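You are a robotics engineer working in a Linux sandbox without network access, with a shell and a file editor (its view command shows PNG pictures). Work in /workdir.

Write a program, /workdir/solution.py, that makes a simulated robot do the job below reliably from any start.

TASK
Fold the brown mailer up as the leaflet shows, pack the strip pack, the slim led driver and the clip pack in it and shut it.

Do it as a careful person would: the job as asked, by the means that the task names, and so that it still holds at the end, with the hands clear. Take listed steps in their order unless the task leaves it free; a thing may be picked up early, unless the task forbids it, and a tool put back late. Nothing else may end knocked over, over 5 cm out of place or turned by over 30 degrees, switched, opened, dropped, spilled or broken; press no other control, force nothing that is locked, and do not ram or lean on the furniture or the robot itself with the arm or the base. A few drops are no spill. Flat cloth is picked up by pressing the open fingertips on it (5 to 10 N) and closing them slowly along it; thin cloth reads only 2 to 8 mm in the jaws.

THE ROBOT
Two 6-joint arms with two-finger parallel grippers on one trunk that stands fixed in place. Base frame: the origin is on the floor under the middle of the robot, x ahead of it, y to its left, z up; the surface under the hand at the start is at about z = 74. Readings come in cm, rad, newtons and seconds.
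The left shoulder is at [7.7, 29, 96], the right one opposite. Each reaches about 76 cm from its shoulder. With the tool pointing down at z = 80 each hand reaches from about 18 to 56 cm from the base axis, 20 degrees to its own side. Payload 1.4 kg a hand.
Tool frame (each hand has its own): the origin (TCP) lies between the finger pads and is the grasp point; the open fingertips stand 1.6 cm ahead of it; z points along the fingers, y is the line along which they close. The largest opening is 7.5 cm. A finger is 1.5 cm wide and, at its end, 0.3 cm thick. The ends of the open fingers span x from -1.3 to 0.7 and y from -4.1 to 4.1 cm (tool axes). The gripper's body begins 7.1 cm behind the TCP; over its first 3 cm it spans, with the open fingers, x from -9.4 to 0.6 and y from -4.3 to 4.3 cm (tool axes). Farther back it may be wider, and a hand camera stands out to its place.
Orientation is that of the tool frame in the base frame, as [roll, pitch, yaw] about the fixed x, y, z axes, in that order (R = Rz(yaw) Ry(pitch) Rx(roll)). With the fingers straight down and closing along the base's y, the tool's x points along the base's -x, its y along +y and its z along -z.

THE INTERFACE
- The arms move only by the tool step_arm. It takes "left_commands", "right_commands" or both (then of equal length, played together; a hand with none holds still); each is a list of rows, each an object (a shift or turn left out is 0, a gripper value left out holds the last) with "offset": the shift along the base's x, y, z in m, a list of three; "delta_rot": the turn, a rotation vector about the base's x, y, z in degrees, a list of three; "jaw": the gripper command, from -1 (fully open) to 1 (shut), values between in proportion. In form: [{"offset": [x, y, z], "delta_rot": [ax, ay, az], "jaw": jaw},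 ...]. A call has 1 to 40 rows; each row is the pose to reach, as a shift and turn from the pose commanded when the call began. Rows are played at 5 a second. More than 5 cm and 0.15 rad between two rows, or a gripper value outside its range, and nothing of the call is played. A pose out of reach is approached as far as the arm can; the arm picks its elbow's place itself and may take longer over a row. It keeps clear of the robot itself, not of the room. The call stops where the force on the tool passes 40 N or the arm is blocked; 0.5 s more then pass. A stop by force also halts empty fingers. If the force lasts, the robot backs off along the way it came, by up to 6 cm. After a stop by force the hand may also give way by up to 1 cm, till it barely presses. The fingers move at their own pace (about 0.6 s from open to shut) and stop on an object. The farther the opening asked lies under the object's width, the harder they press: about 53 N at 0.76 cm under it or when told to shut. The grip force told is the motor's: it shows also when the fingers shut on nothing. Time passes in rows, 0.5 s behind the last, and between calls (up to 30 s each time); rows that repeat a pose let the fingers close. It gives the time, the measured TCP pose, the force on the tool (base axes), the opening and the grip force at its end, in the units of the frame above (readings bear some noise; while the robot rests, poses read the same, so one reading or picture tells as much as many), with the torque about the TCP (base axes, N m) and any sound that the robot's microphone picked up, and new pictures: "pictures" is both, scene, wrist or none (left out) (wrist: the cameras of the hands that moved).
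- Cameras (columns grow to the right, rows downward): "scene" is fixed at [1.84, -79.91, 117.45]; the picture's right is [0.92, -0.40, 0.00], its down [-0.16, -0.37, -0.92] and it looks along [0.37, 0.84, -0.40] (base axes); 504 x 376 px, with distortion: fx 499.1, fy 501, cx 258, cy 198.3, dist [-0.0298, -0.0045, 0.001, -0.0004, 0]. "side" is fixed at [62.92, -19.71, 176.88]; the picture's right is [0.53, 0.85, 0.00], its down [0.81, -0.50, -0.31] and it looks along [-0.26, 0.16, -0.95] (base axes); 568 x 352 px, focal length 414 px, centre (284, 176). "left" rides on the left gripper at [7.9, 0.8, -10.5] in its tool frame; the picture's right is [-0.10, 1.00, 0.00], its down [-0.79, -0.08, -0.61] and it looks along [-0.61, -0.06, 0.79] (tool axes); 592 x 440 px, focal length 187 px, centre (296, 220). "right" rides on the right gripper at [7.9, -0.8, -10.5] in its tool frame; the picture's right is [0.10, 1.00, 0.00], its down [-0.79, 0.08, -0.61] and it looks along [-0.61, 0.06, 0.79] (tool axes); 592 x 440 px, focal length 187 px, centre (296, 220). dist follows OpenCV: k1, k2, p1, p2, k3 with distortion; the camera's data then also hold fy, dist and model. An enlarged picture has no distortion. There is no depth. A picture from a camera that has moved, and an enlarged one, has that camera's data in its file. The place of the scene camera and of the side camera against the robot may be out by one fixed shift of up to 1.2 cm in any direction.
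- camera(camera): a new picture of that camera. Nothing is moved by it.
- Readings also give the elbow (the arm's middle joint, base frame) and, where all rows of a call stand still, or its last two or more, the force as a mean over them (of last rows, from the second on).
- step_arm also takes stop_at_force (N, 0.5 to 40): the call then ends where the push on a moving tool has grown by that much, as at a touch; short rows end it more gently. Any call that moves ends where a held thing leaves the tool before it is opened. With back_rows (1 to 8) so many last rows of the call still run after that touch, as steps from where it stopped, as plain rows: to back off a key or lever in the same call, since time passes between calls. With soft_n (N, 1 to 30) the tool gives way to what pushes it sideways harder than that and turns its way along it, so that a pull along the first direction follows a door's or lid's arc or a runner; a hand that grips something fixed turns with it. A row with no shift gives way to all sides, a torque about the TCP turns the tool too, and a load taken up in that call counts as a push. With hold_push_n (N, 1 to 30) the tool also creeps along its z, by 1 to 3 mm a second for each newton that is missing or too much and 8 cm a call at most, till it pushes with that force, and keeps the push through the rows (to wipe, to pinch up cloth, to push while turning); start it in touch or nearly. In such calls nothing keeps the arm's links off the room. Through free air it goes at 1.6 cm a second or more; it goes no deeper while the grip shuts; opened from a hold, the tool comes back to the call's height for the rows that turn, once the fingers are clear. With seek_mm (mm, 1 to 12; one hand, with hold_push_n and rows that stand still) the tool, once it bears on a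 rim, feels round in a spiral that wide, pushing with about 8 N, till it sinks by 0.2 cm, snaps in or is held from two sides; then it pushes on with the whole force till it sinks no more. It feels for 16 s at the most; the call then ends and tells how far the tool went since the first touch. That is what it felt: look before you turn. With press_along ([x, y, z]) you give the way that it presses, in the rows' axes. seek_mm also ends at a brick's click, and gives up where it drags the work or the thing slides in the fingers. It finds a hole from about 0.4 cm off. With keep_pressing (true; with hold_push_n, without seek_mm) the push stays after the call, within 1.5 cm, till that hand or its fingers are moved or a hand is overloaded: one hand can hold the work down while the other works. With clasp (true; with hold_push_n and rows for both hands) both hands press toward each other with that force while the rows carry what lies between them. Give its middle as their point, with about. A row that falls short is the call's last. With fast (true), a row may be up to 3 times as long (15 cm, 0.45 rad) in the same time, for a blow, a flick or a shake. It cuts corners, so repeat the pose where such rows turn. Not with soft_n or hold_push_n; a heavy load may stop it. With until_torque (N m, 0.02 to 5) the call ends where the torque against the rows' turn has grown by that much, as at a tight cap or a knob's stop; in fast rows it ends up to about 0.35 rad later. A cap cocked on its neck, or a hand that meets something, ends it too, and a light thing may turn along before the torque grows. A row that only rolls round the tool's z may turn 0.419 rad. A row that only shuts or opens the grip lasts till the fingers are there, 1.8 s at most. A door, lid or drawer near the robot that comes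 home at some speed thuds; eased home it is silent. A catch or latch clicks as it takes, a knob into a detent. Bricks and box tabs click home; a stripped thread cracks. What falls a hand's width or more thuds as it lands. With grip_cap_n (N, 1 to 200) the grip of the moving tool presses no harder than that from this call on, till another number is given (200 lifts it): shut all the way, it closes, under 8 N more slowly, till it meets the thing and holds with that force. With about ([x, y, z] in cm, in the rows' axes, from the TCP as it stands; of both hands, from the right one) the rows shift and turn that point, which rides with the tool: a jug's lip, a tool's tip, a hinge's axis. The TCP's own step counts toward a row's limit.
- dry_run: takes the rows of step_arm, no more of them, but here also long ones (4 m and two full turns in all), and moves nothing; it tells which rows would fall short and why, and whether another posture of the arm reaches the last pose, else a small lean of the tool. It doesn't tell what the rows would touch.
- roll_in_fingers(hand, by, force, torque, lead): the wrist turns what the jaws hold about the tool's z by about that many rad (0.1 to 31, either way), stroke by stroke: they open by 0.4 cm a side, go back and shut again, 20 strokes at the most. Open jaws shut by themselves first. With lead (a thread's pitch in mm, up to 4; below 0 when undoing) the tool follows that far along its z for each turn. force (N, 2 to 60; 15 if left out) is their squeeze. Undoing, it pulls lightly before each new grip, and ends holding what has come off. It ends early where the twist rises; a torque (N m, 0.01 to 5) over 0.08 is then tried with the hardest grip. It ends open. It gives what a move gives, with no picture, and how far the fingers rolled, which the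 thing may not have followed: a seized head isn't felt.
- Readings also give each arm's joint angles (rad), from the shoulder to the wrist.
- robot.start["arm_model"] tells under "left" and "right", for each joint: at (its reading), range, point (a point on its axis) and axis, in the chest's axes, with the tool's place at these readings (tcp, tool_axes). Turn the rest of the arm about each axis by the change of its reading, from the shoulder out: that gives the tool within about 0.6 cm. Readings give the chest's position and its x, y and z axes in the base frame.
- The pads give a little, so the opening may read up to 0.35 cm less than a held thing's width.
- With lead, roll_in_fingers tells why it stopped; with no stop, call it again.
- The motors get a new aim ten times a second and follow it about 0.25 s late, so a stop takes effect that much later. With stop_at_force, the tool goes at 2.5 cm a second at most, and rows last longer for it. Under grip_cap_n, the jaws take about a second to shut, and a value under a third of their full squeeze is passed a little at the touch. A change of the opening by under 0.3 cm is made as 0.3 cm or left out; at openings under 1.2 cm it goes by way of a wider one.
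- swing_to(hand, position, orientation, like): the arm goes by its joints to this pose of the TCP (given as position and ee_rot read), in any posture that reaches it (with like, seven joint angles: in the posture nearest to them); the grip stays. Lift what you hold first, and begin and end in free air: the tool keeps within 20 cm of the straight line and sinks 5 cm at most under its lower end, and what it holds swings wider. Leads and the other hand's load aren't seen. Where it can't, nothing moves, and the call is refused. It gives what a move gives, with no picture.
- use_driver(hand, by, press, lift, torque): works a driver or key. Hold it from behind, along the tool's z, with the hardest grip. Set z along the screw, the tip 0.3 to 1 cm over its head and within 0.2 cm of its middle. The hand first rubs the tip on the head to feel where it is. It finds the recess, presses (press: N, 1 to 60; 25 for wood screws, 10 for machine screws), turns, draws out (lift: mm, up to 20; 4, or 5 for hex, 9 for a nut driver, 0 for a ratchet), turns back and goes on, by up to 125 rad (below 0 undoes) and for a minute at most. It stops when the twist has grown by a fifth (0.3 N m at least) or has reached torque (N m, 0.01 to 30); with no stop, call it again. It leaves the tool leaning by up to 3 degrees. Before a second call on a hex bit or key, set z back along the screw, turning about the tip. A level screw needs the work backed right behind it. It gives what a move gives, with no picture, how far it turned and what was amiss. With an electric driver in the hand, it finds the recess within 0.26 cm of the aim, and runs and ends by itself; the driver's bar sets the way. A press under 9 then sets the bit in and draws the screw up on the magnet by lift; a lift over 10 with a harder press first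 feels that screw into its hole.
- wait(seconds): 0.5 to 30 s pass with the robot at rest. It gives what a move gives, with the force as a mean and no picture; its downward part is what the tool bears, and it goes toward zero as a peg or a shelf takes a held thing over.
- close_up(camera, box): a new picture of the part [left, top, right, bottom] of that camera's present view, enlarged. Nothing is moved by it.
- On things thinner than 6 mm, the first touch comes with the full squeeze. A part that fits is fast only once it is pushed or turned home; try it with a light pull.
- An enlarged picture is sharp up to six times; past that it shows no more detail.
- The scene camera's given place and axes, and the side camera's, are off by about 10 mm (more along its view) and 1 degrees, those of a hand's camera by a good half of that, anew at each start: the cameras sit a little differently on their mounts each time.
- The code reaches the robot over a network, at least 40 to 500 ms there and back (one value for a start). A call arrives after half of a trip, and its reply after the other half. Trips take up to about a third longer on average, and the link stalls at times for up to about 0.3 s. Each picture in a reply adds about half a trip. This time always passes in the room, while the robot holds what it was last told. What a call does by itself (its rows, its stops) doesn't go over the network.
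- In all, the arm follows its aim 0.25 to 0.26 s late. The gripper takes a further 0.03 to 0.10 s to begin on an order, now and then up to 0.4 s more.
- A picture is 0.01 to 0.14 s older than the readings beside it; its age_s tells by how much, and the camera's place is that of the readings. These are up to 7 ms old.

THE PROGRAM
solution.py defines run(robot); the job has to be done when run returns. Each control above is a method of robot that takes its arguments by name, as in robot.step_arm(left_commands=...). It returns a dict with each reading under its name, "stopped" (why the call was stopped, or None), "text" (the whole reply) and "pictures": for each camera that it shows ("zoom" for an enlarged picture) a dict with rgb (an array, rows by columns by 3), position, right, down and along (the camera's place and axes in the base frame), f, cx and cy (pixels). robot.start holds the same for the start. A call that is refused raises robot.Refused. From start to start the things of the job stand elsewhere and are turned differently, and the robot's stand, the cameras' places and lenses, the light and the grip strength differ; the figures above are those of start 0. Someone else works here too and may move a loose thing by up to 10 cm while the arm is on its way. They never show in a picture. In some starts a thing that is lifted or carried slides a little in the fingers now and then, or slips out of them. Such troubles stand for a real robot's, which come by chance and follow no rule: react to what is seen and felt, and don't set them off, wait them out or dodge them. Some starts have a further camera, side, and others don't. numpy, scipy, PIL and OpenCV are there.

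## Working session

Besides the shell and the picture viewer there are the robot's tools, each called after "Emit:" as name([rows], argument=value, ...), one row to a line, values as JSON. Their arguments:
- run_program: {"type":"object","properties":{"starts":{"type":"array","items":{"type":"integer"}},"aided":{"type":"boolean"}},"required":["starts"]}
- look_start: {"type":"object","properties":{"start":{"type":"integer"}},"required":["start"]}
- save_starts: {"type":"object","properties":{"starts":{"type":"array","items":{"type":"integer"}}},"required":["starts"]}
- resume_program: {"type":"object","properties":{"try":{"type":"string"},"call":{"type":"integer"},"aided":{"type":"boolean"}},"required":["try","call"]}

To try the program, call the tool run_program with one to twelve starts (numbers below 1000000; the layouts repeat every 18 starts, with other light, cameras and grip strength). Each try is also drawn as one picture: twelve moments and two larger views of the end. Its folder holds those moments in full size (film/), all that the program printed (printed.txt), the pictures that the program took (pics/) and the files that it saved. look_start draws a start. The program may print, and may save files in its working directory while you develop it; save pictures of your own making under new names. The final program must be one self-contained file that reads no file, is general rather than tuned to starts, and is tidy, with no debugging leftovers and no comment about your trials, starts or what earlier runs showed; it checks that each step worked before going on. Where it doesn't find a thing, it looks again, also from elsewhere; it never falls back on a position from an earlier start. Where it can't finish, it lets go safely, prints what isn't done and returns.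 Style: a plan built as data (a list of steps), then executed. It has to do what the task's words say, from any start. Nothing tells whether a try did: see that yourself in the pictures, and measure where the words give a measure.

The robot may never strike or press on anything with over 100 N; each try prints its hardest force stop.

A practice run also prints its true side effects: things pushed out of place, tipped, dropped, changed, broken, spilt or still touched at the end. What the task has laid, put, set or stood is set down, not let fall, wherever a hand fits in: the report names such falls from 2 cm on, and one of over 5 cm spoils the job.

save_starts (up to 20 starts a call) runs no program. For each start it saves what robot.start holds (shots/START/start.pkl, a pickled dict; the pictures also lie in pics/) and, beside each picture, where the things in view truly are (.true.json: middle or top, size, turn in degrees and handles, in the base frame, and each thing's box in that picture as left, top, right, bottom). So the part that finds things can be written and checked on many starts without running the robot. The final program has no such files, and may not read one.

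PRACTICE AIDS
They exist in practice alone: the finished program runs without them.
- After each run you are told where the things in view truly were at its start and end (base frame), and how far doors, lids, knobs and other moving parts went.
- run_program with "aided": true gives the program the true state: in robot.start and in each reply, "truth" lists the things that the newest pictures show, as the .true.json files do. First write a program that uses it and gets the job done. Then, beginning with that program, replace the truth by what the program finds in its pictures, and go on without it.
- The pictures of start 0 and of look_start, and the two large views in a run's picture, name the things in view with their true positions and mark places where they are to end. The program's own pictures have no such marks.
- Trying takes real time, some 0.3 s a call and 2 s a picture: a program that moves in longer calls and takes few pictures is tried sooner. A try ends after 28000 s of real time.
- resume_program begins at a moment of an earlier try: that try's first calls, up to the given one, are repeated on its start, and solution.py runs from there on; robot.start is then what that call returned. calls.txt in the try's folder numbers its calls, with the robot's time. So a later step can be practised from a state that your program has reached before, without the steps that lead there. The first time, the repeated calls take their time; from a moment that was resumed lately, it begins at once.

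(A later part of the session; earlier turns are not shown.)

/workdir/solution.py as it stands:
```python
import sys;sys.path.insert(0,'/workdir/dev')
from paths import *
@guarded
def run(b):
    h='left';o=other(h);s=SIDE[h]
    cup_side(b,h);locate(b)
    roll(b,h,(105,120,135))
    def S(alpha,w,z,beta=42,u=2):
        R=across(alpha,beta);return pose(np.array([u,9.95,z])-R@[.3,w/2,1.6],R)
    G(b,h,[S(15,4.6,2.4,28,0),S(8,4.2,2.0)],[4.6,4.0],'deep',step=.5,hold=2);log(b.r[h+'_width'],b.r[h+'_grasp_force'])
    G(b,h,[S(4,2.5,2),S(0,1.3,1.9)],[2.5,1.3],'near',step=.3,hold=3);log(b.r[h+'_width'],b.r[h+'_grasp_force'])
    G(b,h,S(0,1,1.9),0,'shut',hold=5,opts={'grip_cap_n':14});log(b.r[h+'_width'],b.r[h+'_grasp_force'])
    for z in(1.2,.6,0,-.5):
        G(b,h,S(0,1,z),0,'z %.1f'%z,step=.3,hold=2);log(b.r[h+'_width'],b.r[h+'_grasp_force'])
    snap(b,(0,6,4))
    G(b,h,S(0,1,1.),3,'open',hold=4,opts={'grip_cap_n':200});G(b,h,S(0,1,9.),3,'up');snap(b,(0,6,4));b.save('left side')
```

```bash
cd /workdir && cat dev/card.py dev/kin.py dev/clear.py dev/mock.py dev/calib.py; cat L P
```

```text
import numpy as np, cv2
from kin import *
TH=0.27
def _mirror(poly,su,sv): return [(su*u,sv*v) for u,v in poly]
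def _both(half): return half+[(u,-v) for u,v in half[::-1]]
def build():
    """name -> (parent, hinge point, hinge axis, outline) in the flat blank's frame"""
    P={'base':(None,None,None,[(5.9,9.84),(-5.9,9.84),(-5.9,-9.84),(5.9,-9.84)])}
    P['front']=('base',(-5.9,0),(0,1),_both([(-11.6,0.01),(-11.73,.5),(-12.1,.9),(-12.65,1.05),(-12.65,9.6),(-5.9,9.6)]))
    P['back']=('base',(5.9,0),(0,-1),_both([(12.7,9.6),(5.9,9.6)]))
    P['lid']=('back',(12.66,0),(0,-1),_both([(24.2,8.8),(12.66,8.8)]))
    P['tuck']=('lid',(24.15,0),(0,-1),_both([(30.3,6.1),(30.13,6.95),(29.65,7.65),(28.95,8.13),(28.1,8.3),(24.15,8.3)]))
    ear=[(6.3,9.49),(6.3,14.7),(6.65,15.05),(10.9,15.05),(12.25,12.6),(12.45,9.49)]
    wing=[(13.05,8.7),(13.15,9.7),(13.55,10.7),(14.2,11.65),(15.15,12.65),(16.4,13.6),(17.9,14.55),(21.55,14.55),(23.55,8.7)]
    for h,s in SIDE.items():
        P[h+' front ear']=('front',(0,s*9.49),(s,0),_mirror(ear,-1,s))
        P[h+' back ear']=('back',(0,s*9.49),(s,0),_mirror(ear,1,s))
        P[h+' wing']=('lid',(0,s*8.7),(s,0),_mirror(wing,1,s))
        P[h+' outer']=('base',(0,s*9.84),(s,0),_mirror([(6.08,9.84),(6.08,16.62),(-6.08,16.62),(-6.08,9.84)],1,s))
        P[h+' top']=(h+' outer',(0,s*16.53),(s,0),_mirror([(5.68,16.53),(5.66,17.21),(-5.66,17.21),(-5.68,16.53)],1,s))
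        P[h+' inner']=(h+' top',(0,s*17.21),(s,0),_mirror([(5.66,17.21),(5.33,23.83),(-5.33,23.83),(-5.66,17.21)],1,s))
    return P
PANELS=build();NAMES=list(PANELS);IDX={n:i for i,n in enumerate(NAMES)}
SLOTS=[[(a*1.92,s*9.02),(a*4.36,s*9.02),(a*4.36,s*9.46),(a*1.92,s*9.46)] for a in(1,-1) for s in(1,-1)]
def frames(B,ang):
    """pose of every panel; B is the base's (mid-plane), ang in degrees by name"""
    F={}
    for n,(par,p,a,_) in PANELS.items():
        F[n]=B if par is None else F[par]@hinge([*p,0],np.array([*a,0.])*np.radians(ang.get(n,0)))
    return F
def inside(poly,uv):
    poly=np.asarray(poly);a=poly[:,None];b=np.roll(poly,-1,0)[:,None];x,y=uv[None,:,0],uv[None,:,1]
    cross=(a[...,1]>y)!=(b[...,1]>y)
    with np.errstate(all='ignore'): xs=a[...,0]+(y-a[...,1])*(b[...,0]-a[...,0])/(b[...,1]-a[...,1])
    return (cross&(x<xs)).sum(0)%2==1
def samples(gap=0.5):
    """points on the outlines: panel, place, outward normal, and whether the edge is a cut (1) or a crease (0)"""
    out=[]
    def walk(i,poly,sign):
        poly=np.array(poly,float);area=np.sum(poly[:,0]*np.roll(poly[:,1],-1)-poly[:,1]*np.roll(poly[:,0],-1))
        for a,b in zip(poly,np.roll(poly,-1,0)):
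            L=np.linalg.norm(b-a);t=(b-a)/L;nrm=sign*np.sign(area)*np.array([t[1],-t[0]]);k=int(round(L/gap))
            for j in range(k): out.append([i,*(a+(b-a)*(j+.5)/k),*nrm,1 if sign>0 else 2])
    for n in NAMES: walk(IDX[n],PANELS[n][3],1)
    for s in SLOTS: walk(0,s,-1)
    S=np.array(out);probe=S[:,1:3]+0.06*S[:,3:5]
    for n in NAMES:
        S[inside(PANELS[n][3],probe)&(S[:,0]!=IDX[n])&(S[:,5]==1),5]=0
    return S
S=samples()
class View:
    def __init__(s,pic):
        s.rgb=pic['rgb'];s.T=pose(pic['position'],np.stack([pic['right'],pic['down'],pic['along']],1))
        u,_,v=np.linalg.svd(s.T[:3,:3]);s.T[:3,:3]=u@v
        s.f=np.array([pic['f'],pic.get('fy',pic['f'])]);s.c=np.array([pic['cx'],pic['cy']])-.5;s.dist=np.array(pic.get('dist',np.zeros(5)),float)
        im=s.rgb.astype(np.float32);s.lum=im.mean(2)
        s.warm=im[...,0]-im[...,2];s.hue=s.warm/(s.lum+8)
    def pix(s,P,T=None):
        d=apply(inv(s.T if T is None else T),P);z=np.maximum(d[...,2:],.5);x=d[...,:2]/z
        if s.dist.any():
            k1,k2,p1,p2,_=s.dist;r=np.minimum((x*x).sum(-1,keepdims=True),2);a,b=x[...,:1],x[...,1:]
            x=x*(1+k1*r+k2*r*r)+np.concatenate([2*p1*a*b+p2*(r+2*a*a),p1*(r+2*b*b)+2*p2*a*b],-1)
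        return x*s.f+s.c
    def get(s,im,px):
        px=px.astype(np.float32);sh=px.shape[:-1];px=px.reshape(-1,sh[-1],2) if len(sh)>1 else px[None]
        return cv2.remap(im,px[...,0],px[...,1],cv2.INTER_LINEAR,borderValue=np.nan).reshape(sh)
def twist(x): return pose(x[:3],rot(x[3:6]))
def fit_flat(v,B,T,reach=(25,16,10,6,4,3,3),dbg=False):
    """true camera pose from the flat blank's outline"""
    E=S[S[:,5]>0];gapedge=(np.abs(np.abs(E[:,1])-6.2)<.25)&(np.abs(E[:,2])<15.1)&(np.abs(E[:,2])>9.4)&(E[:,5]==1)
    E=E[~gapedge]
    P=apply(B,np.c_[E[:,1:3],np.full(len(E),TH/2)]);Tn=np.c_[-E[:,4],E[:,3],0*E[:,0]]@B[:3,:3].T;Nn=np.c_[E[:,3:5],0*E[:,0]]@B[:3,:3].T
    x=np.zeros(6);prior=1/np.array([2,2,2,.1,.1,.1])
    for R in reach:
        C=T@twist(x);p=v.pix(P,C);t=v.pix(P+.05*Tn,C)-p;t/=np.linalg.norm(t,axis=1,keepdims=True)+1e-9
        n=np.c_[t[:,1],-t[:,0]];o=((v.pix(P+.05*Nn,C)-p)*n).sum(1);n*=np.sign(o)[:,None]
        k=np.arange(-R-3,R+3.01,.5);q=p[:,None]+k[None,:,None]*n[:,None]
        w=v.get(v.warm,q);l=v.get(v.lum,q);h=v.get(v.hue,q)
        g=w[:,4:-8]-w[:,8:-4];kk=k[6:-6]
        ok=(h[:,:-12]>.33)&(h[:,12:]<h[:,:-12]-.17)&(l[:,12:]>.33*l[:,:-12])
        slot=E[:,5]==2;ok[slot]=(h[slot,:-12]>.33)&(R<=4)&(np.abs(o[slot,None])*20*.44>3)
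        g=np.where(ok&np.isfinite(g),g,0);sc=g*np.exp(-.5*(kk/R)**2);j=np.clip(sc.argmax(1),1,len(kk)-2);i=np.arange(len(j))
        a,b,c=g[i,j-1],g[i,j],g[i,j+1];d=kk[j]+.5*np.clip(.5*(a-c)/np.minimum(a-2*b+c,-1e-6),-.5,.5)
        use=(b>12)&(apply(inv(C),P)[:,2]>2)
        tgt=(p*n).sum(1)+d;Pu,nu,tu=P[use],n[use],tgt[use]
        f=lambda y:(v.pix(Pu,T@twist(y))*nu).sum(1)-tu
        for it in range(3):
            r=f(x);J=np.stack([(f(x+1e-5*e)-r)/1e-5 for e in np.eye(6)],1);W=1/(1+(r/(R/5))**2)/(R/3)**2
            H=J.T@(J*W[:,None])+np.diag(prior**2);x=x-np.linalg.solve(H,J.T@(W*r)+prior**2*x)
    r=f(x);return T@twist(x),int((np.abs(r)<1).sum()),float(np.median(np.abs(r))),H,(np.nonzero(use)[0],r,E)
def draw(v,F,T=None,scale=1):
    im=cv2.resize(v.rgb[...,::-1],None,fx=scale,fy=scale,interpolation=cv2.INTER_CUBIC).copy()
    for n in NAMES:
        E=S[S[:,0]==IDX[n]];P=apply(F[n],np.c_[E[:,1:3],np.full(len(E),TH/2)])
        for (x,y),z in zip((v.pix(P,T)+.5)*scale-.5,apply(inv(v.T if T is None else T),P)[:,2]):
            if z>1 and abs(x)<5000 and abs(y)<5000: cv2.circle(im,(int(round(x)),int(round(y))),1,(255,0,0),-1)
    return im
def true_base(s):
    import json,glob
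    T={}
    for f in glob.glob(f'/workdir/shots/{s%18}/pics/*.true.json'):
        for t in json.load(open(f))['things']: T[t['name']]=t
    return base_from(T)
def base_from(T):
    ref={'front wall':(-5.9,0),'back wall':(5.9,0),'lid':(12.66,0)}
    for h,s in SIDE.items(): ref.update({h+' outer wall':(0,s*9.84),h+' wall top':(0,s*16.53),h+' inner wall':(0,s*17.21),h+' front ear':(-9.32,s*9.49),h+' back ear':(9.32,s*9.49)})
    A=[(0,0)];Q=[T['brown mailer']['centre'][:2]]
    for k,p in ref.items():
        if 'brown mailer '+k in T: A.append(p);Q.append(T['brown mailer '+k]['pivot'][:2])
    A=np.array(A)@[1,1j];Q=np.array(Q)@[1,1j];a=np.angle(np.sum((Q-Q.mean())*np.conj(A-A.mean())));c=Q.mean()-A.mean()*np.exp(1j*a)
    return pose([c.real,c.imag,74+TH/2],rot([0,0,a]))
import numpy as np
from scipy.spatial.transform import Rotation as Ro
SIDE={'left':1,'right':-1}
LO=np.array([-2.583,-1.535,0.035,-1.535,0.035,-2.059]);HI=np.array([3.019,2.059,3.054,1.535,3.106,2.059])
def rot(v):
    v=np.asarray(v,float);a=np.sqrt(v@v)
    if a<1e-12: return np.eye(3)
    x,y,z=v/a;K=np.array([[0,-z,y],[z,0,-x],[-y,x,0]])
    return np.eye(3)+np.sin(a)*K+(1-np.cos(a))*K@K
def rotvec(R): return Ro.from_matrix(R).as_rotvec()
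def pose(p=(0,0,0),R=None):
    T=np.eye(4);T[:3,3]=p
    if R is not None:T[:3,:3]=R
    return T
def inv(T):
    R=T[:3,:3].T;return pose(-R@T[:3,3],R)
def hinge(p,v):
    R=rot(v);p=np.asarray(p,float);return pose(p-R@p,R)
def apply(T,P): return np.asarray(P,float)@T[:3,:3].T+T[:3,3]
def unit(v): v=np.asarray(v,float);return v/np.linalg.norm(v)
def chain(hand):
    s=SIDE[hand];y=30.*s
    P=np.array([[6,y,92],[8,y,96],[8,y,122.4],[32.5,y,128.4],[39.9,y,128.4],[43.43,y,128.4]])
    A=np.array([[0,0,-s],[0,1,0],[0,1,0],[0,1,0],[0,0,s],[-s,0,0]],float)
    return P,A,pose([56.53,y,124.0],np.array([[0,0,1],[0,1,0],[-1,0,0.]]))
Q0=np.array([0,0,np.pi/2,0,np.pi/2,0])
def fk(hand,q,full=False):
    P,A,E=chain(hand);T=np.eye(4);ps=[];ax=[]
    for j in range(6):
        ps.append(apply(T,P[j]));ax.append(T[:3,:3]@A[j])
        T=T@hinge(P[j],A[j]*(q[j]-Q0[j]))
    return (T@E,np.array(ps),np.array(ax)) if full else T@E
def ik(hand,T):
    """joint angles (may lie outside the ranges), or None when too far"""
    s=SIDE[hand];x,z=T[:3,0],T[:3,2]
    W=T[:3,3]-16.63*z-4.4*x-[6,30*s,96]
    az=np.arctan2(W[1],W[0]);e=np.array([np.cos(az),np.sin(az),0]);n=np.array([-e[1],e[0],0])
    yaw=np.arcsin(np.clip(z@n,-1,1));pitch=np.arctan2(-z[2],z@e)
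    if pitch<-1.5: pitch+=2*np.pi
    r=W@e-2-7.4*np.cos(pitch);h=W[2]+7.4*np.sin(pitch)
    L1,L2=26.4,np.hypot(24.5,6);d=np.hypot(r,h)
    if d>=L1+L2-1e-6 or d<3: return None
    q2=np.arctan2(r,h)-np.arccos((L1**2+d*d-L2**2)/(2*L1*d))
    bend=np.pi-np.arccos((L1**2+L2**2-d*d)/(2*L1*L2))
    q3=bend+np.arctan2(6,24.5)
    q4=pitch-q2-(q3-np.pi/2)
    x0=-np.sin(pitch)*e-np.cos(pitch)*np.array([0,0,1.])
    roll=np.arctan2(np.cross(x0,x)@z,x0@x)
    return np.array([-s*az,q2,q3,q4,np.pi/2+s*yaw,-s*roll])
def margin(hand,T):
    q=ik(hand,T)
    return -9 if q is None else float(np.min(np.minimum(q-LO,HI-q)))
def frame(z,x):
    z=unit(z);x=np.asarray(x,float);x=unit(x-(x@z)*z)
    return np.stack([x,np.cross(z,x),z],1)
if __name__=='__main__':
    rng=np.random.default_rng(0)
    for h in SIDE:
        e=0
        for i in range(300):
            q=rng.uniform([-1,-.5,.6,-1.4,.3,-2],[1,1.2,2.2,1.4,2.8,2]);T=fk(h,q);q2=ik(h,T)
            if np.abs(q2-q).max()>1e-6: e+=1
        print(e)
    print(fk('left',[0.54227, 0.27786, 1.61879, 1.24058, 1.56591, 0.53809]))
"""offline clearance of a hand against the mailer and the table (mailer frame, z from the table)"""
import numpy as np
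from kin import *
from card import *
def _line(a,b,g=.35): a,b=np.array(a,float),np.array(b,float);n=max(2,int(np.linalg.norm(b-a)/g)+1);return a+(b-a)*np.linspace(0,1,n)[:,None]
def _finger():
    P=[]
    for z in np.r_[np.arange(1.6,-6.4,-.3),-6.4]:
        x0=np.interp(-z,[-1.6,3.6,5.2],[-.45,-5.5,-9.4]);t=np.interp(-z,[-1.6,1,5.1],[.22,.65,2.5])
        c=[(x0,0,z),(.6,0,z),(.6,t,z),(x0,t,z)]
        for a,b in zip(c,c[1:]+c[:1]): P.append(_line(a,b,.5))
    return np.concatenate(P)
FINGER=_finger()
def _box(lo,hi,g=.8):
    A=[np.linspace(l,h,max(2,int((h-l)/g)+1)) for l,h in zip(lo,hi)];G=np.stack(np.meshgrid(*A),-1).reshape(-1,3)
    return G[(np.isclose(G,lo)|np.isclose(G,hi)).any(1)]
def _cyl(a,b,r,g=1.2):
    a,b=np.array(a,float),np.array(b,float);F=frame(b-a,[.3,.5,.81]);t=np.linspace(0,2*np.pi,14,endpoint=False)
    ring=np.cos(t)[:,None]*F[:,0]+np.sin(t)[:,None]*F[:,1]
    return np.concatenate([(_line(a,b,g)[:,None]+r*ring).reshape(-1,3),a+.5*r*ring,b+.5*r*ring])
RAIL=_box([-9.4,-4.4,-8.6],[.6,4.4,-6.4]);CYL=_cyl([-4.4,0,-8.6],[-4.4,0,-19.5],2.9)
CAM={h:np.concatenate([_box([7.2,.8*s-1.1,-13.3],[9.6,.8*s+1.1,-10.6],.6),_line([-1.5,0,-12.3],[8,.8*s,-12.3])]) for h,s in SIDE.items()}
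def hand_parts(h,T,w,W):
    near=FINGER[:,2]>.7;P={}
    for s,n in((1,'+'),(-1,'-')):
        f=FINGER*[1,s,1]+[0,s*w/2,0];P['tip'+n]=apply(T,f[near]);P['fin'+n]=apply(T,f[~near])
    P.update(rail=apply(T,RAIL),cyl=apply(T,CYL),cam=apply(T,CAM[h]))
    q=ik(h,W@T)
    if q is not None:
        _,ps,ax=fk(h,q,True);ps=apply(inv(W),ps);ax=ax@W[:3,:3];a=ax[4]*-SIDE[h]*-1
        P['j5']=_cyl(ps[4]+3*a,ps[4]+9*a,3.4);P['j4']=_cyl(ps[3]-4*ax[3],ps[3]+4*ax[3],3.6);P['arm']=_cyl(ps[2],ps[3],3.2,2.5)
    return P
def poly_dist(poly,Q):
    poly=np.asarray(poly,float);a=poly[:,None];d=np.roll(poly,-1,0)[:,None]-a;r=Q[None,:,:2]-a
    t=np.clip((r*d).sum(-1)/np.maximum((d*d).sum(-1),1e-9),0,1);e=np.linalg.norm(r-t[...,None]*d,axis=-1).min(0)
    e[inside(poly,Q[:,:2])]=0
    return np.hypot(e,Q[:,2])-TH/2
def clearance(h,T,w,ang,W,below=1.):
    F=frames(pose([0,0,TH/2]),ang);P=hand_parts(h,T,w,W);names=list(P);A=np.concatenate([P[n] for n in names]);lab=np.repeat(np.arange(len(names)),[len(P[n]) for n in names]);out={}
    for i,n in enumerate(names):
        z=P[n][:,2].min()
        if z<below: out['table',n]=z
    for n in NAMES:
        Q=apply(inv(F[n]),A);m=np.abs(Q[:,2])<below+.2
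        if not m.any() or abs(F[n][2,2])>.999 and F[n][2,3]<.3: continue
        d=poly_dist(PANELS[n][3],Q[m])
        for i in np.unique(lab[m][d<below]): out[n,names[i]]=d[lab[m]==i].min()
    return out,P
def report(h,T,w,ang,W,below=.8,skip=()):
    c,P=clearance(h,T,w,ang,W,below);q=ik(h,W@T);m=margin(h,W@T)
    A=apply(W,np.concatenate([P[n] for n in P if n!='arm']));low=A[A[:,2]<95]
    j='' if q is None else 'j%d'%(np.argmin(np.minimum(q-LO,HI-q))+1)
    return 'm=%.2f%s xmin=%.0f '%(m,j,low[:,0].min() if len(low) else 99)+' '.join('%s/%s %.1f'%(a.replace('left ','L').replace('right ','R'),b,d) for (a,b),d in sorted(c.items(),key=lambda k:k[1]) if not(b[:3]=='tip' and (a in skip or 'all' in skip)))
def gap(P,Q):
    from scipy.spatial import cKDTree
    return cKDTree(np.concatenate(list(P.values()))).query(np.concatenate(list(Q.values())))[0].min()
def Wof(x,y=0,az=0): return pose([x,y,74],rot([0,0,np.radians(az)]))
def worst(h,T,w,angs,W,skip=(),cap=3.,table=True):
    """smallest clearance over several states; the tips and, near them, the fingers may touch the panels in skip"""
    best=(cap,'')
    for A in angs:
        c,_=clearance(h,T,w,A,W,cap)
        for (a,p),d in c.items():
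            if p[:3] in('tip','fin') and (a in skip): 
                if p[:3]=='tip' or d>.2: continue
            if d<best[0]: best=(d,a+'/'+p)
    return best
def search(f,x0,sig,n=300,seed=0,lo=None,hi=None):
    rng=np.random.default_rng(seed);x=np.array(x0,float);fx=f(x);sig=np.array(sig,float)
    for i in range(n):
        y=x+sig*rng.standard_normal(len(x))*rng.choice([1,.4,.15])
        if lo is not None: y=np.clip(y,lo,hi)
        fy=f(y)
        if fy[0]>=fx[0]: x,fx=y,fy
    return np.round(x,1).tolist(),fx
"""dry check of solution.py from a saved state: python3 dev/mock.py <clock of the state>"""
import sys,os,glob,pickle,runpy,numpy as np
sys.path.insert(0,'/workdir/dev');os.chdir('/workdir/tmp')
from paths import *
import paths,rig
f=sorted(glob.glob('/workdir/states/%s*'%sys.argv[1]),key=os.path.getmtime)[-1];st=pickle.load(open(f,'rb'));k=[float(a) for a in os.path.basename(f)[:-4].split('_')]
class R:
    def __init__(s):
        s.T={h:st['cmd'][h].copy() for h in SIDE};s.w={h:0 for h in SIDE};s.t=k[0];s.start=s.reply();s.start.update(left_position=k[1:4],right_position=k[4:7])
    def reply(s):
        r={'clock':round(s.t,1),'stopped':None,'text':'','pictures':{}}
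        for h in SIDE: r.update({h+'_position':s.T[h][:3,3].tolist(),h+'_ee_rot':Ro.from_matrix(s.T[h][:3,:3]).as_euler('xyz').tolist(),h+'_force':[0,0,0],h+'_width':.2,h+'_grasp_force':0})
        return r
    def step_arm(s,**a):
        for h in SIDE:
            rows=a.get(h+'_commands')
            if rows:
                d=rows[-1];s.T[h]=pose(s.T[h][:3,3]+100*np.array(d['offset']),rot(np.radians(d['delta_rot']))@s.T[h][:3,:3]);n=len(rows)
        s.t+=n*.2+.7;return s.reply()
    def wait(s,seconds): s.t+=seconds;return s.reply()
Rig.save=lambda s,t:None;paths.snap=lambda *a,**k:None;Rig.cam=lambda s,c:None
Rig.tell=lambda s,tag,*h:setattr(s,'tag',tag)
paths.locate=rig.locate=lambda b:None
if os.path.exists('log.txt'): os.remove('log.txt')
r=R();runpy.run_path('/workdir/solution.py')['run'](r)
print('mock time',round(r.t-k[0]),[l.strip() for l in open('log.txt') if '!!' in l or 'ABORT' in l])
import numpy as np, cv2
from kin import *
from card import *
from scipy.optimize import least_squares
TIP=np.array([0.42,0.16,1.6])   # the corner of a fingertip that the hand's camera sees foremost
def find_tips(v,T,width):
    """pixels of the two fingertips' ends; T is the tool pose that goes with the view"""
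    out=[];K=4
    for s in (-1,1):
        y=s*(width/2+TIP[1]);p=v.pix(apply(T,[TIP[0],y,TIP[2]]));back=v.pix(apply(T,[TIP[0],y+s*.2,TIP[2]-2.5]))
        L=np.linalg.norm(back-p);d=(back-p)/L;n=np.array([-d[1],d[0]]);R=1.1*L
        a=np.arange(-R,1.6*R,1/K*L/25);c=np.arange(-R,R,1/K*L/25)
        px=p+a[:,None,None]*d+c[None,:,None]*n;im=v.get(v.lum,px)
        if not np.isfinite(im).all(): return None
        dark=np.percentile(im[-len(a)//6:],8);light=np.median(im[:len(a)//3])
        if light<1.6*dark+10: return None
        _,lab=cv2.connectedComponents((im<(dark+light)/2).astype(np.uint8));k=np.bincount(lab[-1][lab[-1]>0]).argmax()
        ys,xs=np.nonzero(lab==k);top=ys.min()
        if top==0: return None
        out.append(p+a[top]*d+c[xs[(ys>top+K)&(ys<top+3*K)]].mean()*n)
    return np.array(out)
class ArmCal:
    SIG=np.r_[[1.5,1.,.6],[.012]*3,[.015]*3,[.06]*3,[.6,.6,.9],[.012]*3]
    def __init__(s,hand,X0): s.hand=hand;s.X0=X0;s.set(np.zeros(18))
    def set(s,x):
        s.x=x;o=pose([6,30*SIDE[s.hand],92]);s.base=o@twist(x[:6])@inv(o);s.dq=x[6:12];s.X=s.X0@twist(x[12:18])
    def true_q(s,q): return s.base@fk(s.hand,q+s.dq)
    def true(s,T): return s.true_q(ik(s.hand,T))
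    def joints(s,T):
        q=ik(s.hand,inv(s.base)@T);return None if q is None else q-s.dq
    def margin(s,T):
        q=s.joints(T);return -9 if q is None else float(np.min(np.minimum(q-LO,HI-q)))
    def told(s,T): return fk(s.hand,s.joints(T))
def solve(cals,views,tips,B,fixB=False):
    """views: (hand, q, camera pose in the blank's frame, weight matrix); tips: (hand, width, directions)"""
    hs=list(cals);N=18*len(hs)
    def res(x,parts=False):
        Bx=B@twist([x[N],x[N+1],0,0,0,x[N+2]]);r=[]
        for i,h in enumerate(hs): cals[h].set(x[18*i:18*i+18])
        for h,q,C,L in views:
            e=inv(Bx@C)@cals[h].true_q(q)@cals[h].X;r.append(L@np.r_[e[:3,3],rotvec(e[:3,:3])])
        if parts: return np.array(r),Bx
        r=[a/(1+a@a/40)**.25 for a in r]
        for h,w,d in tips:
            P=apply(inv(cals[h].X),[[TIP[0],s*(w/2+TIP[1]),TIP[2]] for s in(-1,1)]);r.append((P[:,:2]/P[:,2:]-d).ravel()/.0015)
        return np.concatenate(r+[x[18*i:18*i+18]/ArmCal.SIG for i in range(len(hs))]+[x[N:]/(1e-3 if fixB else 10)])
    x=least_squares(res,np.r_[np.concatenate([cals[h].x for h in hs]),0,0,0],max_nfev=8).x
    return res(x,True)
def weight(H):
    """whitening of a view's pose error: the fit's own doubt plus that of the arm"""
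    cov=np.linalg.inv(H)+np.diag([.05**2]*3+[.003**2]*3)
    return np.linalg.cholesky(np.linalg.inv(cov)).T
#!/bin/bash
# show the log of the newest run(s)
d=$(ls -dt /workdir/runs/*/ | head -1); echo $d; cat $d/log.txt | cut -c1-${1:-260}
#!/bin/bash
# montage of the newest run's pictures: P pattern cols scale
d=$(ls -dt /workdir/runs/*/ | head -1)
python3 -c "
import cv2,sys,glob,re
sys.path.insert(0,'/workdir/tmp')
from mont import mont
f=[x for x in sorted(glob.glob('$d/pics/*.png')) if re.search('${1:-zoom}',x.split('/')[-1]) and not x.split('/')[-1].startswith('000')][${4:-:}];print([x.split('/')[-1] for x in f])
cv2.imwrite('/workdir/tmp/a.png',mont([cv2.imread(x) for x in f],${2:-2},${3:-1}))"
```

```bash
cd /workdir && for r in 047 048 049; do echo == $r; cut -c1-260 runs/${r}_start2/log.txt; done; ls runs/049_start2 runs/049_start2/pics runs/049_start2/film
```

```text
== 047
state off by [0.0, -0.01, 0.0, 0.01, -0.04, 0.0, 0.02]
resumed /workdir/states/273.6_36.06_21.11_81.01_44.97_-13.12_78.92.pkl
outer #122 t=276.7 left [-2.54, 9.9, 11.67] lag [-0.13, 0.11, -0.15] F [1.0, 0.5, -1.9] box [-0.4, -0.2, 0.4] 2.0 2 {'Linner': 3, 'Ltop': 3, 'Router': 2, 'Lfe': 92, 'Louter': 86, 'Lbe': 89}
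cup #123 t=279.7 left [-1.87, 7.9, 5.21] lag [0.59, -0.49, 0.79] F [-0.0, 0.1, 3.8] box [-0.3, -0.3, 0.2] 2.0 0 {'Ltop': 69, 'Louter': 90, 'Lfe': 92, 'Linner': 12, 'Lbe': 90, 'Lwing': -2}
roll 120 #124 t=281.6 left [-2.07, 7.39, 4.49] lag [0.21, -0.56, 0.38] F [0.1, 0.1, 0.5] box [-0.3, -0.4, 0.1] 2.0 0 {'Ltop': 88, 'Lfe': 94, 'Louter': 90, 'Linner': 22, 'Lbe': 90, 'front': 84, 'Lwing': -2}
5.02 0.6
  note #125: ['stopped in row 5 (left hand): the held thing left the tool; the commanded pose is now the measured one']
roll 150 #126 t=284.7 left [-2.08, 8.18, 3.58] lag [0.21, -0.42, 0.31] F [1.2, -0.7, 2.8] box [-0.2, -0.4, 0.2] 2.0 0 {'Rbe': -2, 'Lfe': 89, 'Ltop': 92, 'Louter': 89, 'Linner': 55, 'Lbe': 90, 'front': 84}
3.01 0.7
roll 170 #127 t=286.7 left [-2.18, 8.58, 3.35] lag [0.11, -0.63, 0.39] F [-0.8, 0.8, 10.3] box [-0.3, -0.4, 0.1] 2.0 0 {'Lfe': 89, 'Louter': 89, 'Linner': 73, 'Ltop': 91, 'Lbe': 90, 'front': 84}
1.86 7.0
roll 180 #128 t=288.1 left [-2.25, 8.55, 3.35] lag [0.04, -1.01, 0.47] F [-2.0, 5.4, 12.3] box [-0.3, -0.4, 0.1] 2.0 0 {'Lfe': 89, 'Linner': 74, 'Louter': 89, 'Ltop': 90, 'Lbe': 90, 'front': 84}
1.74 57.9
squeeze #129 t=289.6 left [-2.25, 8.55, 3.35] lag [0.04, -1.0, 0.47] F [-1.9, 5.0, 12.4] box [-0.3, -0.4, 0.1] 2.0 0 {'Lfe': 89, 'Linner': 76, 'Louter': 89, 'Ltop': 89, 'Lbe': 90, 'front': 84}
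1.74 58.1
  note #130: ["left hand out of reach, approached as far as the arm can: row 1 (row 1: the arm can't take that pose from this posture; short by 0.0 cm and 0.087 rad)"]
  stopped: None
ABORT
at #130 t=292.0 left [-2.23, 8.44, 3.53] lag [0.0, 0.0, 0.0] F [0.3, 0.3, 0.4] right [6.19, -11.8, 3.66] lag [0.05, -0.06, 0.33] F [0.5, -0.6, 1.0] box [-0.2, -0.4, 0.2] 2.0 0 {'Lfe': 89, 'Louter': 88, 'Linner': 66, 'Ltop': 82, 'Lbe': 89, 'front': 84}
== 048
state off by [0.0, -0.01, 0.0, 0.01, -0.04, 0.0, 0.02]
resumed /workdir/states/273.6_36.06_21.11_81.01_44.97_-13.12_78.92.pkl
outer #122 t=276.7 left [-2.54, 9.9, 11.67] lag [-0.13, 0.11, -0.15] F [1.0, 0.5, -1.9] box [-0.4, -0.2, 0.4] 2.0 2 {'Linner': 3, 'Ltop': 3, 'Router': 2, 'Lfe': 92, 'Louter': 86, 'Lbe': 89}
cup #123 t=279.7 left [-1.87, 7.9, 5.21] lag [0.59, -0.49, 0.79] F [-0.0, 0.1, 3.8] box [-0.3, -0.3, 0.2] 2.0 0 {'Ltop': 69, 'Louter': 90, 'Lfe': 92, 'Linner': 12, 'Lbe': 90, 'Lwing': -2}
box at [39.0, -0.43] 1.1
roll 135 #124 t=282.2 left [-2.12, 7.87, 3.93] lag [0.16, -0.34, 0.28] F [-1.9, 1.7, 3.8] box [-0.1, -0.2, 0.1] 1.0 0 {'Lfe': 93, 'Ltop': 89, 'Louter': 90, 'Linner': 40, 'Lbe': 90, 'front': 84}
3.97 0.9
deep #125 t=284.6 left [-2.04, 7.72, 1.57] lag [0.25, -0.23, 0.22] F [-2.6, 2.4, 3.5] box [-0.1, -0.2, 0.1] 1.0 0 {'Lfe': 91, 'Linner': 57, 'Louter': 89, 'Ltop': 92, 'Lbe': 90, 'front': 85}
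4.03 1.1
w 3.2 #126 t=286.3 left [-2.06, 8.1, 1.35] lag [0.22, -0.33, 0.17] F [-1.6, 2.0, 2.4] box [-0.1, -0.2, 0.1] 1.0 0 {'Lfe': 90, 'Linner': 64, 'Louter': 89, 'Ltop': 93, 'Lbe': 90, 'front': 85}
3.22 0.8
w 2.5 #127 t=288.0 left [-2.16, 8.41, 1.32] lag [0.12, -0.37, 0.2] F [1.0, 1.1, 5.2] box [-0.1, -0.2, 0.1] 2.0 0 {'Lfe': 90, 'Linner': 73, 'Louter': 89, 'Ltop': 91, 'Lbe': 90, 'front': 84}
2.45 14.0
  note #128: ['stopped in row 3 (left hand): the held thing left the tool; the commanded pose is now the measured one']
w 1.8 #129 t=290.9 left [-2.13, 8.86, 1.26] lag [0.16, -0.27, 0.18] F [-2.5, 2.3, 4.7] box [-0.1, -0.3, 0.1] 2.0 0 {'Lfe': 90, 'Louter': 89, 'Linner': 98, 'Ltop': 74, 'Lbe': 90, 'front': 83}
1.64 11.3
  note #130: ['stopped in row 4 (left hand): the held thing left the tool; the commanded pose is now the measured one']
w 1.0 #131 t=294.3 left [-2.19, 9.37, 1.12] lag [0.1, -0.15, 0.07] F [1.2, -1.4, 0.5] box [0.1, -0.1, 0.1] -0.0 0 {'Lfe': 90, 'Louter': 90, 'Linner': 109, 'Ltop': 69, 'Lbe': 90, 'front': 83}
1.05 4.7
squeeze #132 t=296.0 left [-2.22, 9.43, 1.15] lag [0.07, -0.09, 0.09] F [-1.4, 0.8, 0.1] box [0.1, -0.1, 0.2] -0.0 0 {'Lfe': 90, 'Louter': 90, 'Linner': 111, 'Ltop': 69, 'Lbe': 90, 'front': 83}
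0.84 42.4
open #133 t=298.0 left [-2.11, 9.3, 1.12] lag [0.18, -0.22, 0.07] F [-0.5, 0.2, 1.0] box [0.2, 0.0, 0.2] -0.0 0 {'Lfe': 89, 'Rbe': -2, 'Louter': 89, 'Linner': 98, 'Ltop': 70, 'Lbe': 90, 'front': 83}
up #134 t=299.5 left [-2.25, 9.52, 8.9] lag [0.04, 0.0, -0.16] F [0.1, -0.1, -2.7] box [0.2, 0.2, 0.3] -1.0 1 {'Rbe': -2, 'Linner': 62, 'Lfe': 87, 'Ltop': 51, 'Louter': 51, 'Lbe': 88}
SAVED left side call 137 t 301.5
== 049
state off by [0.0, -0.01, 0.0, 0.01, -0.04, 0.0, 0.02]
resumed /workdir/states/273.6_36.06_21.11_81.01_44.97_-13.12_78.92.pkl
outer #122 t=276.7 left [-2.54, 9.9, 11.67] lag [-0.13, 0.11, -0.15] F [1.0, 0.5, -1.9] box [-0.4, -0.2, 0.4] 2.0 2 {'Linner': 3, 'Ltop': 3, 'Router': 2, 'Lfe': 92, 'Louter': 86, 'Lbe': 89}
cup #123 t=279.7 left [-1.87, 7.9, 5.21] lag [0.59, -0.49, 0.79] F [-0.0, 0.1, 3.8] box [-0.3, -0.3, 0.2] 2.0 0 {'Ltop': 69, 'Louter': 90, 'Lfe': 92, 'Linner': 12, 'Lbe': 90, 'Lwing': -2}
box at [39.0, -0.43] 1.1
roll 135 #124 t=282.2 left [-2.1, 7.86, 3.95] lag [0.18, -0.36, 0.3] F [-1.4, 1.8, 2.7] box [-0.1, -0.2, 0.1] 1.0 0 {'Lfe': 94, 'Ltop': 89, 'Louter': 90, 'Linner': 40, 'Lbe': 90, 'front': 84}
3.97 1.1
deep #125 t=285.7 left [2.02, 8.53, 2.27] lag [-0.15, 0.64, -0.16] F [-1.4, 2.7, 4.3] box [1.4, 0.6, 0.1] -7.0 0 {'Linner': 57, 'Rbe': -9, 'Louter': 90, 'Lfe': 93, 'Ltop': 92, 'Lbe': 90, 'front': 85}
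3.88 1.4
  note #126: ['stopped in row 6 (left hand): the held thing left the tool; the commanded pose is now the measured one']
near #127 t=289.6 left [2.07, 9.66, 2.08] lag [-0.09, 0.36, 0.04] F [-1.1, 1.8, 3.4] box [1.8, 0.2, 0.2] -5.0 0 {'Louter': 90, 'Linner': 110, 'Rbe': -5, 'Lfe': 90, 'Ltop': 69, 'Lbe': 90, 'front': 83}
1.21 3.3
shut #128 t=291.6 left [2.13, 9.74, 2.08] lag [-0.03, 0.29, 0.03] F [0.4, 0.2, 3.0] box [1.9, 0.1, 0.2] -5.0 0 {'Louter': 90, 'Linner': 111, 'Rbe': -4, 'Lfe': 90, 'Ltop': 69, 'Lbe': 90, 'front': 83}
0.99 10.6
z 1.2 #129 t=293.3 left [2.28, 9.78, 1.68] lag [0.11, 0.33, 0.33] F [-5.7, 3.9, 14.6] box [1.9, 0.1, 0.2] -4.0 0 {'Louter': 90, 'Linner': 111, 'Rbe': -4, 'Lfe': 90, 'Ltop': 69, 'Lbe': 90, 'front': 83}
0.99 10.4
z 0.6 #130 t=295.0 left [2.48, 9.74, 1.23] lag [0.32, 0.29, 0.49] F [-5.8, 4.3, 14.7] box [1.9, 0.1, 0.2] -4.0 0 {'Louter': 90, 'Linner': 111, 'Rbe': -4, 'Lfe': 90, 'Ltop': 69, 'Lbe': 90, 'front': 83}
0.99 10.5
z 0.0 #131 t=296.8 left [2.51, 9.73, 1.0] lag [0.34, 0.28, 0.85] F [-9.0, 6.2, 26.7] box [1.9, 0.1, 0.2] -4.0 0 {'Louter': 90, 'Rbe': -4, 'Linner': 111, 'Lfe': 90, 'Lbe': 90, 'Ltop': 69, 'front': 83}
0.99 10.4
  note #132: ['stopped in row 4 (left hand): the force on the tool passed its limit at 40 N (the readings are from after the stop); the commanded pose is now the measured one']
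  stopped: stopped in row 4 (left hand): the force on the tool passed its limit at 40 N (the readings are from after the stop); the commanded pose is now the measured one
ABORT
at #132 t=298.1 left [2.66, 9.79, 1.1] lag [0.0, 0.0, 0.0] F [-13.3, 7.4, 36.4] right [7.1, -11.91, 3.67] lag [1.13, -0.26, 0.33] F [0.8, -1.5, -1.3] box [2.0, 0.1, 0.2] -4.0 0 {'Louter': 90, 'Rbe': -4, 'Linner': 110, 'Lfe': 90, 'Lbe': 90, 'Ltop': 70, 'front':
runs/049_start2:
calls.txt
film
film.png
log.txt
pics
printed.txt
solution.py
trace.pkl

runs/049_start2/film:
00_272s.png
01_272s.png
02_288s.png
03_288s.png
04_288s.png
05_288s.png
06_298s.png
07_298s.png
08_298s.png
09_298s.png
10_299s.png
11_299s.png

runs/049_start2/pics:
179_scene.json
179_scene.png
180_zoom.json
180_zoom.png
```

View /workdir/start0/pics/000_scene.png

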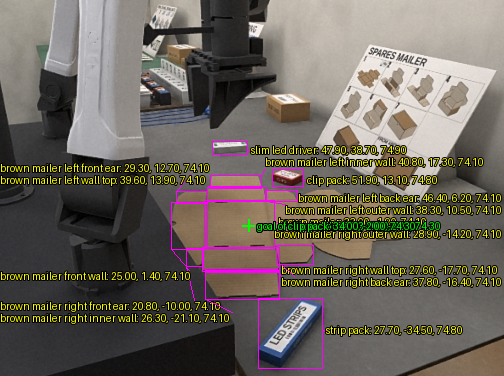

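```bash
cd /workdir && for r in 024 027 036 040 041 042; do echo "== $r"; tail -n +3 runs/${r}_start2/solution.py; done; cut -c1-230 runs/041_start2/log.txt; cut -c1-100 runs/041_start2/calls.txt | tail -20
```

```text
== 024
def run(robot):
    b=Rig(robot);h='left';o=other(h);s=SIDE[h]
    b.go(left=tool([5,18,10],lean(-90,20),hz(180)),right=side('right',holder(-2.5,3,9)),step=4)
    press(b,o,-2.5,3)
    pry(b,h,(9.3,s*9.49),90*s,5.56,45)
    z=lean(-90,45);L=lambda th,r:lower(arc((9.3,9.49),90,th,r,.14),z,hz(180),2)
    G(b,h,[L(20,7.5),L(6,6.8),L(7,4.8),L(25,4.6),L(43,4.4),L(43,2.6)],step=1,tag='under')
    G(b,h,thin(0,45),0,'grip',hold=4,step=.3);log(b.r[h+'_width'])
    rise(b,o,12)
    M=rel(b,37,0,0)
    b.go(**{h:[blend(np.eye(4),M,t)@side(h,thin(55*t,45-5*t)) for t in (.25,.5,.75,1)]},step=1.5,hold=1);b.tell('raised',h);locate(b)
    press(b,o,-2.5,3)
    G(b,h,[thin(35,40),thin(20,35)],step=1.5)
    G(b,h,thin(20,35),3,hold=3);G(b,h,thin(20,30,d=8),3,'released',step=2)
    b.save('P1')
== 027
@guarded
def run(b):
    h='left';o=other(h);s=SIDE[h];locate(b)
    T=lambda th,ep,back=0:thin(th,ep,2,9,22,back)
    P=lambda th,ep,back=0:pinch(th,ep,46,3.7,2.1,back)
    G(b,h,[T(19,24,6),T(19,26,2.5),T(19,36,0)],3,'in',step=1.2)
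    G(b,h,T(19,36),0,'grip',hold=3);log(b.r[h+'_width'])
    rise(b,o,10)
    G(b,o,[holder(-2,20,12),P(68,0,9)],3,step=4)
    G(b,h,[T(30,42),T(45,42),T(60,42),T(73,42)],0,'raised',step=1,hold=1)
    G(b,o,[P(68,0,4),P(68,0)],3,'in',step=1.2)
    G(b,o,P(68,0),0,'pinch',hold=3);log(b.r[o+'_width'])
    snap(b)
    G(b,h,T(70,35),3,hold=3);G(b,h,T(70,30,7),3,'released',step=2)
    G(b,o,P(92,0),0,'up',step=1,hold=1);locate(b)
    G(b,h,[P(90,15,8),P(90,15,2),P(90,10,0)],4,'in',step=2)
    G(b,h,P(90,5),0,'pinch',hold=3);log(b.r[h+'_width'])
    b.save('both')
    M=rel(b,45,0,0);b.go(**{k:M@side(k,P(92,0)) for k in SIDE},step=1.5,hold=1);b.tell('moved',h,o);locate(b)
    for th,ep in((110,-8),(130,-20),(150,-30),(175,-40),(150,-30),(120,-10),(92,0)): b.go(**{k:side(k,P(th,ep)) for k in SIDE},step=1);b.tell('wall %d'%th,h,o)
    b.go(**{k:side(k,P(92,0)) for k in SIDE},jaw={k:jawof(3) for k in SIDE},hold=3);b.go(**{k:side(k,P(92,0,7)) for k in SIDE});b.tell('released')
    b.save('back done')
== 036
def test(b,h,P,az,R,tilt,lat,N,name,w=4.):
    locate(b);e=hz(az);P=np.array([*P,0.]);T=lambda r,z:at_pad(P+r*e+z*UP,az+180,tilt,w,lat)[0];edge=at_pad(P,az+180,tilt,w,lat)[1]
    def say(tag):
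        p=apply(side(h,b.now(h)),edge);F=b.W()[:3,:3].T@b.r.get(h+'_mean force',b.r[h+'_force'])
        log('  ',tag,'r %.2f z %.2f'%((p-P)@e,p[2]),'F',fmt(F,1),'tilt %.1f'%np.degrees(np.arcsin(b.now(h)[0,2])),{short(k):round(v,1) for k,v in b.angles().items() if name in k and 'ear' not in k and 'wing' not in k},fmt(apply(inv(b.W()),b.last['brown mailer']['centre'])[:2],1))
        return p
    log('tilt',tilt,'N',N)
    G(b,h,[T(R+1,4)],w,step=3);G(b,h,[T(R+.7,.8),T(R+.7,-.15)],step=1,hold=1);z=say('down')[2]
    G(b,h,[T(R+.7,z),load(b,h,T(R-.3,z),-2*e,edge)],step=.3,hold=1);say('touch')
    G(b,h,[load(b,h,T(R-.3,z),-N*e,edge)],step=.5,hold=1);say('load')
    zoom_on(b,h,apply(b.W(),P+R*e),4)
    for hh in (.2,.4,.7,1.1): G(b,h,[load(b,h,T(R-.3,z+hh),-N*e,edge)],step=.3,hold=1);say('lift %.1f'%hh)
    G(b,h,[T(R,1),T(R+1,1),T(R+1,4)],step=1);say('off')
@guarded
def run(b):
    h='left';o=other(h);s=SIDE[h];locate(b)
    H=lambda z:holder(2.4,1,z,az=-62,tilt=21,x=103)
    rise(b,o,1.5);G(b,o,H(1));G(b,o,[H(-.8),shifted(H(-2),[-2.5,0,0])],step=1,hold=1,tag='hold')
    b.save('held')
    for tilt,lat,N in((14,20,6),(14,20,10)): test(b,h,(-5.9,5.5),180,6.75,tilt,lat,N,'front wall')
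== 040
@guarded
def run(b):
    h='left';o=other(h);s=SIDE[h];locate(b)
    G(b,h,tool([-9,17,6],lean(-90,14),hz(180)),step=4)
    lift_ear(b,h,-9.6,52,40)
    P=lambda th,ep,**k:pinchF(th,ep,40,**k)
    G(b,h,[P(0,52,back=2.5,off=1.8),P(0,52,off=1.8)],step=.7,tag='in')
    G(b,h,P(0,52),0,step=.4,hold=2,tag='grip');log(b.r[h+'_width'])
    G(b,h,[P(*a) for a in [(20,45),(45,30),(70,12),(90,0)]],step=1,tag='raise')
    locate(b);rise(b,o,9)
    T=lambda th,ep,back=0:grip('front',th,ep,30,4.4,2.4,-1,back)
    G(b,o,[shifted(T(90,0,7),[0,0,6])],4,step=4)
    G(b,o,[T(90,0,5),T(90,0)],4,'in',step=1.5)
    G(b,o,T(90,0),0,'grip',hold=2);log(b.r[o+'_width'])
    G(b,h,P(90,0),4,hold=2);G(b,h,[P(90,5,back=7),shifted(T(90,10,8),[0,0,5])],4,'free',step=3)
    G(b,h,[T(90,14,5),T(90,10)],4,'in',step=1.5)
    G(b,h,T(90,0),0,'grip',hold=2);log(b.r[h+'_width'])
    b.save('both front');snap(b,(0,0,6))
    for th,ep in((110,-20),(130,-40),(150,-55),(158,-60),(130,-35),(90,0),(88,25)): b.go(**{k:side(k,T(th,ep)) for k in SIDE},step=1,hold=2*(th==158));b.tell('wall %d'%th,h,o)
    b.go(**{k:side(k,T(86,10)) for k in SIDE},step=1)
    b.go(**{k:side(k,T(86,10)) for k in SIDE},jaw={k:jawof(4) for k in SIDE},hold=2);b.go(**{k:side(k,T(86,10,7)) for k in SIDE});b.tell('released')
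    b.save('front done');snap(b,(0,0,6))
== 041
@guarded
def run(b):
    h='left';o=other(h);s=SIDE[h]
    T=lambda th,ep,back=0:grip('front',th,ep,30,4.4,2.4,-1,back)
    b.cmd={k:b.cal[k].told(b.W()@side(k,T(90,0))) for k in SIDE}
    G(b,o,T(90,0),4,hold=2);G(b,o,[T(90,-5,6),shifted(T(90,-5,6),[0,-1,7]),clamp(7)],4,step=3)
    G(b,o,clamp(),4,'in',step=1.5);G(b,o,clamp(),0,'clamp',hold=2);log(b.r[o+'_width'])
    G(b,h,T(90,0),4,hold=2);G(b,h,[T(90,-5,6),shifted(T(90,-5,6),[0,3,7])],4,'free',step=3)
    G(b,o,load(b,o,clamp(),[0,0,-10]),0,'pressed',hold=1)
    locate(b);b.save('clamped')
    fold_ear(b,h,'back',76,0)
    snap(b,(0,4,5))
    fold_ear(b,h,'front',90,-20)
    b.tell('',o);snap(b,(0,4,5));b.save('left ears')
== 042
@guarded
def run(b):
    h='left';o=other(h);s=SIDE[h];b.n=90
    carry(b,o,40,0,0);locate(b)
    fold_ear(b,h,'back',73,0)
    snap(b,(0,4,5))
    fold_ear(b,h,'front',90,-11)
    b.tell('',o);snap(b,(0,4,5));b.save('left ears')
state off by [-11.7, -0.02, -0.13, 0.15, 0.1, 0.14, 0.26]
resumed /workdir/states/179.0_40.92_12.13_78.91_40.33_-11.39_79.28.pkl
in #77 t=197.2 right [-6.0, -5.24, 3.02] lag [-0.1, -0.04, 0.07] F [-2.3, -0.4, 1.2] box [-0.1, -0.0, 0.3] -1.0 1 {'Rfe': -12, 'front': 89, 'Rbe': -3, 'back': 73}
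clamp #78 t=198.7 right [-5.94, -5.24, 3.01] lag [-0.04, -0.05, 0.06] F [-2.5, -1.5, 1.0] box [-0.1, -0.0, 0.3] 0.0 1 {'Rfe': -12, 'front': 89, 'Rbe': -3, 'back': 73}
0.22
free #80 t=202.1 left [-6.51, 18.72, 13.42] lag [-0.06, 0.01, -0.24] F [0.0, -0.6, -1.3] box [-0.1, -0.0, 0.3] 0.0 1 {'Rfe': -12, 'front': 89, 'Lfe': -11, 'Rbe': -3, 'back': 73}
pressed #81 t=203.3 right [-6.12, -5.45, 2.7] lag [0.66, 1.0, 0.76] F [-0.7, -0.1, 5.2] box [-0.2, -0.2, 0.2] -1.0 0 {'Rfe': -12, 'front': 90, 'Lfe': -11, 'Rbe': -3, 'back': 73}
box at [46.6, -0.06] -1.7
SAVED clamped call 82 t 204.5
71 173.7 s step_arm
72 176.2 s step_arm
73 177.8 s step_arm
74 179.0 s wait
75 179.2 s camera
76 179.6 s close_up
77 181.5 s step_arm
78 183.2 s step_arm
79 184.7 s step_arm
80 186.3 s step_arm
81 188.2 s step_arm
82 190.7 s step_arm
83 192.7 s step_arm
84 195.4 s step_arm
85 197.2 s step_arm
86 198.7 s step_arm
87 200.2 s step_arm
88 202.1 s step_arm
89 203.3 s step_arm
90 204.5 s wait
```

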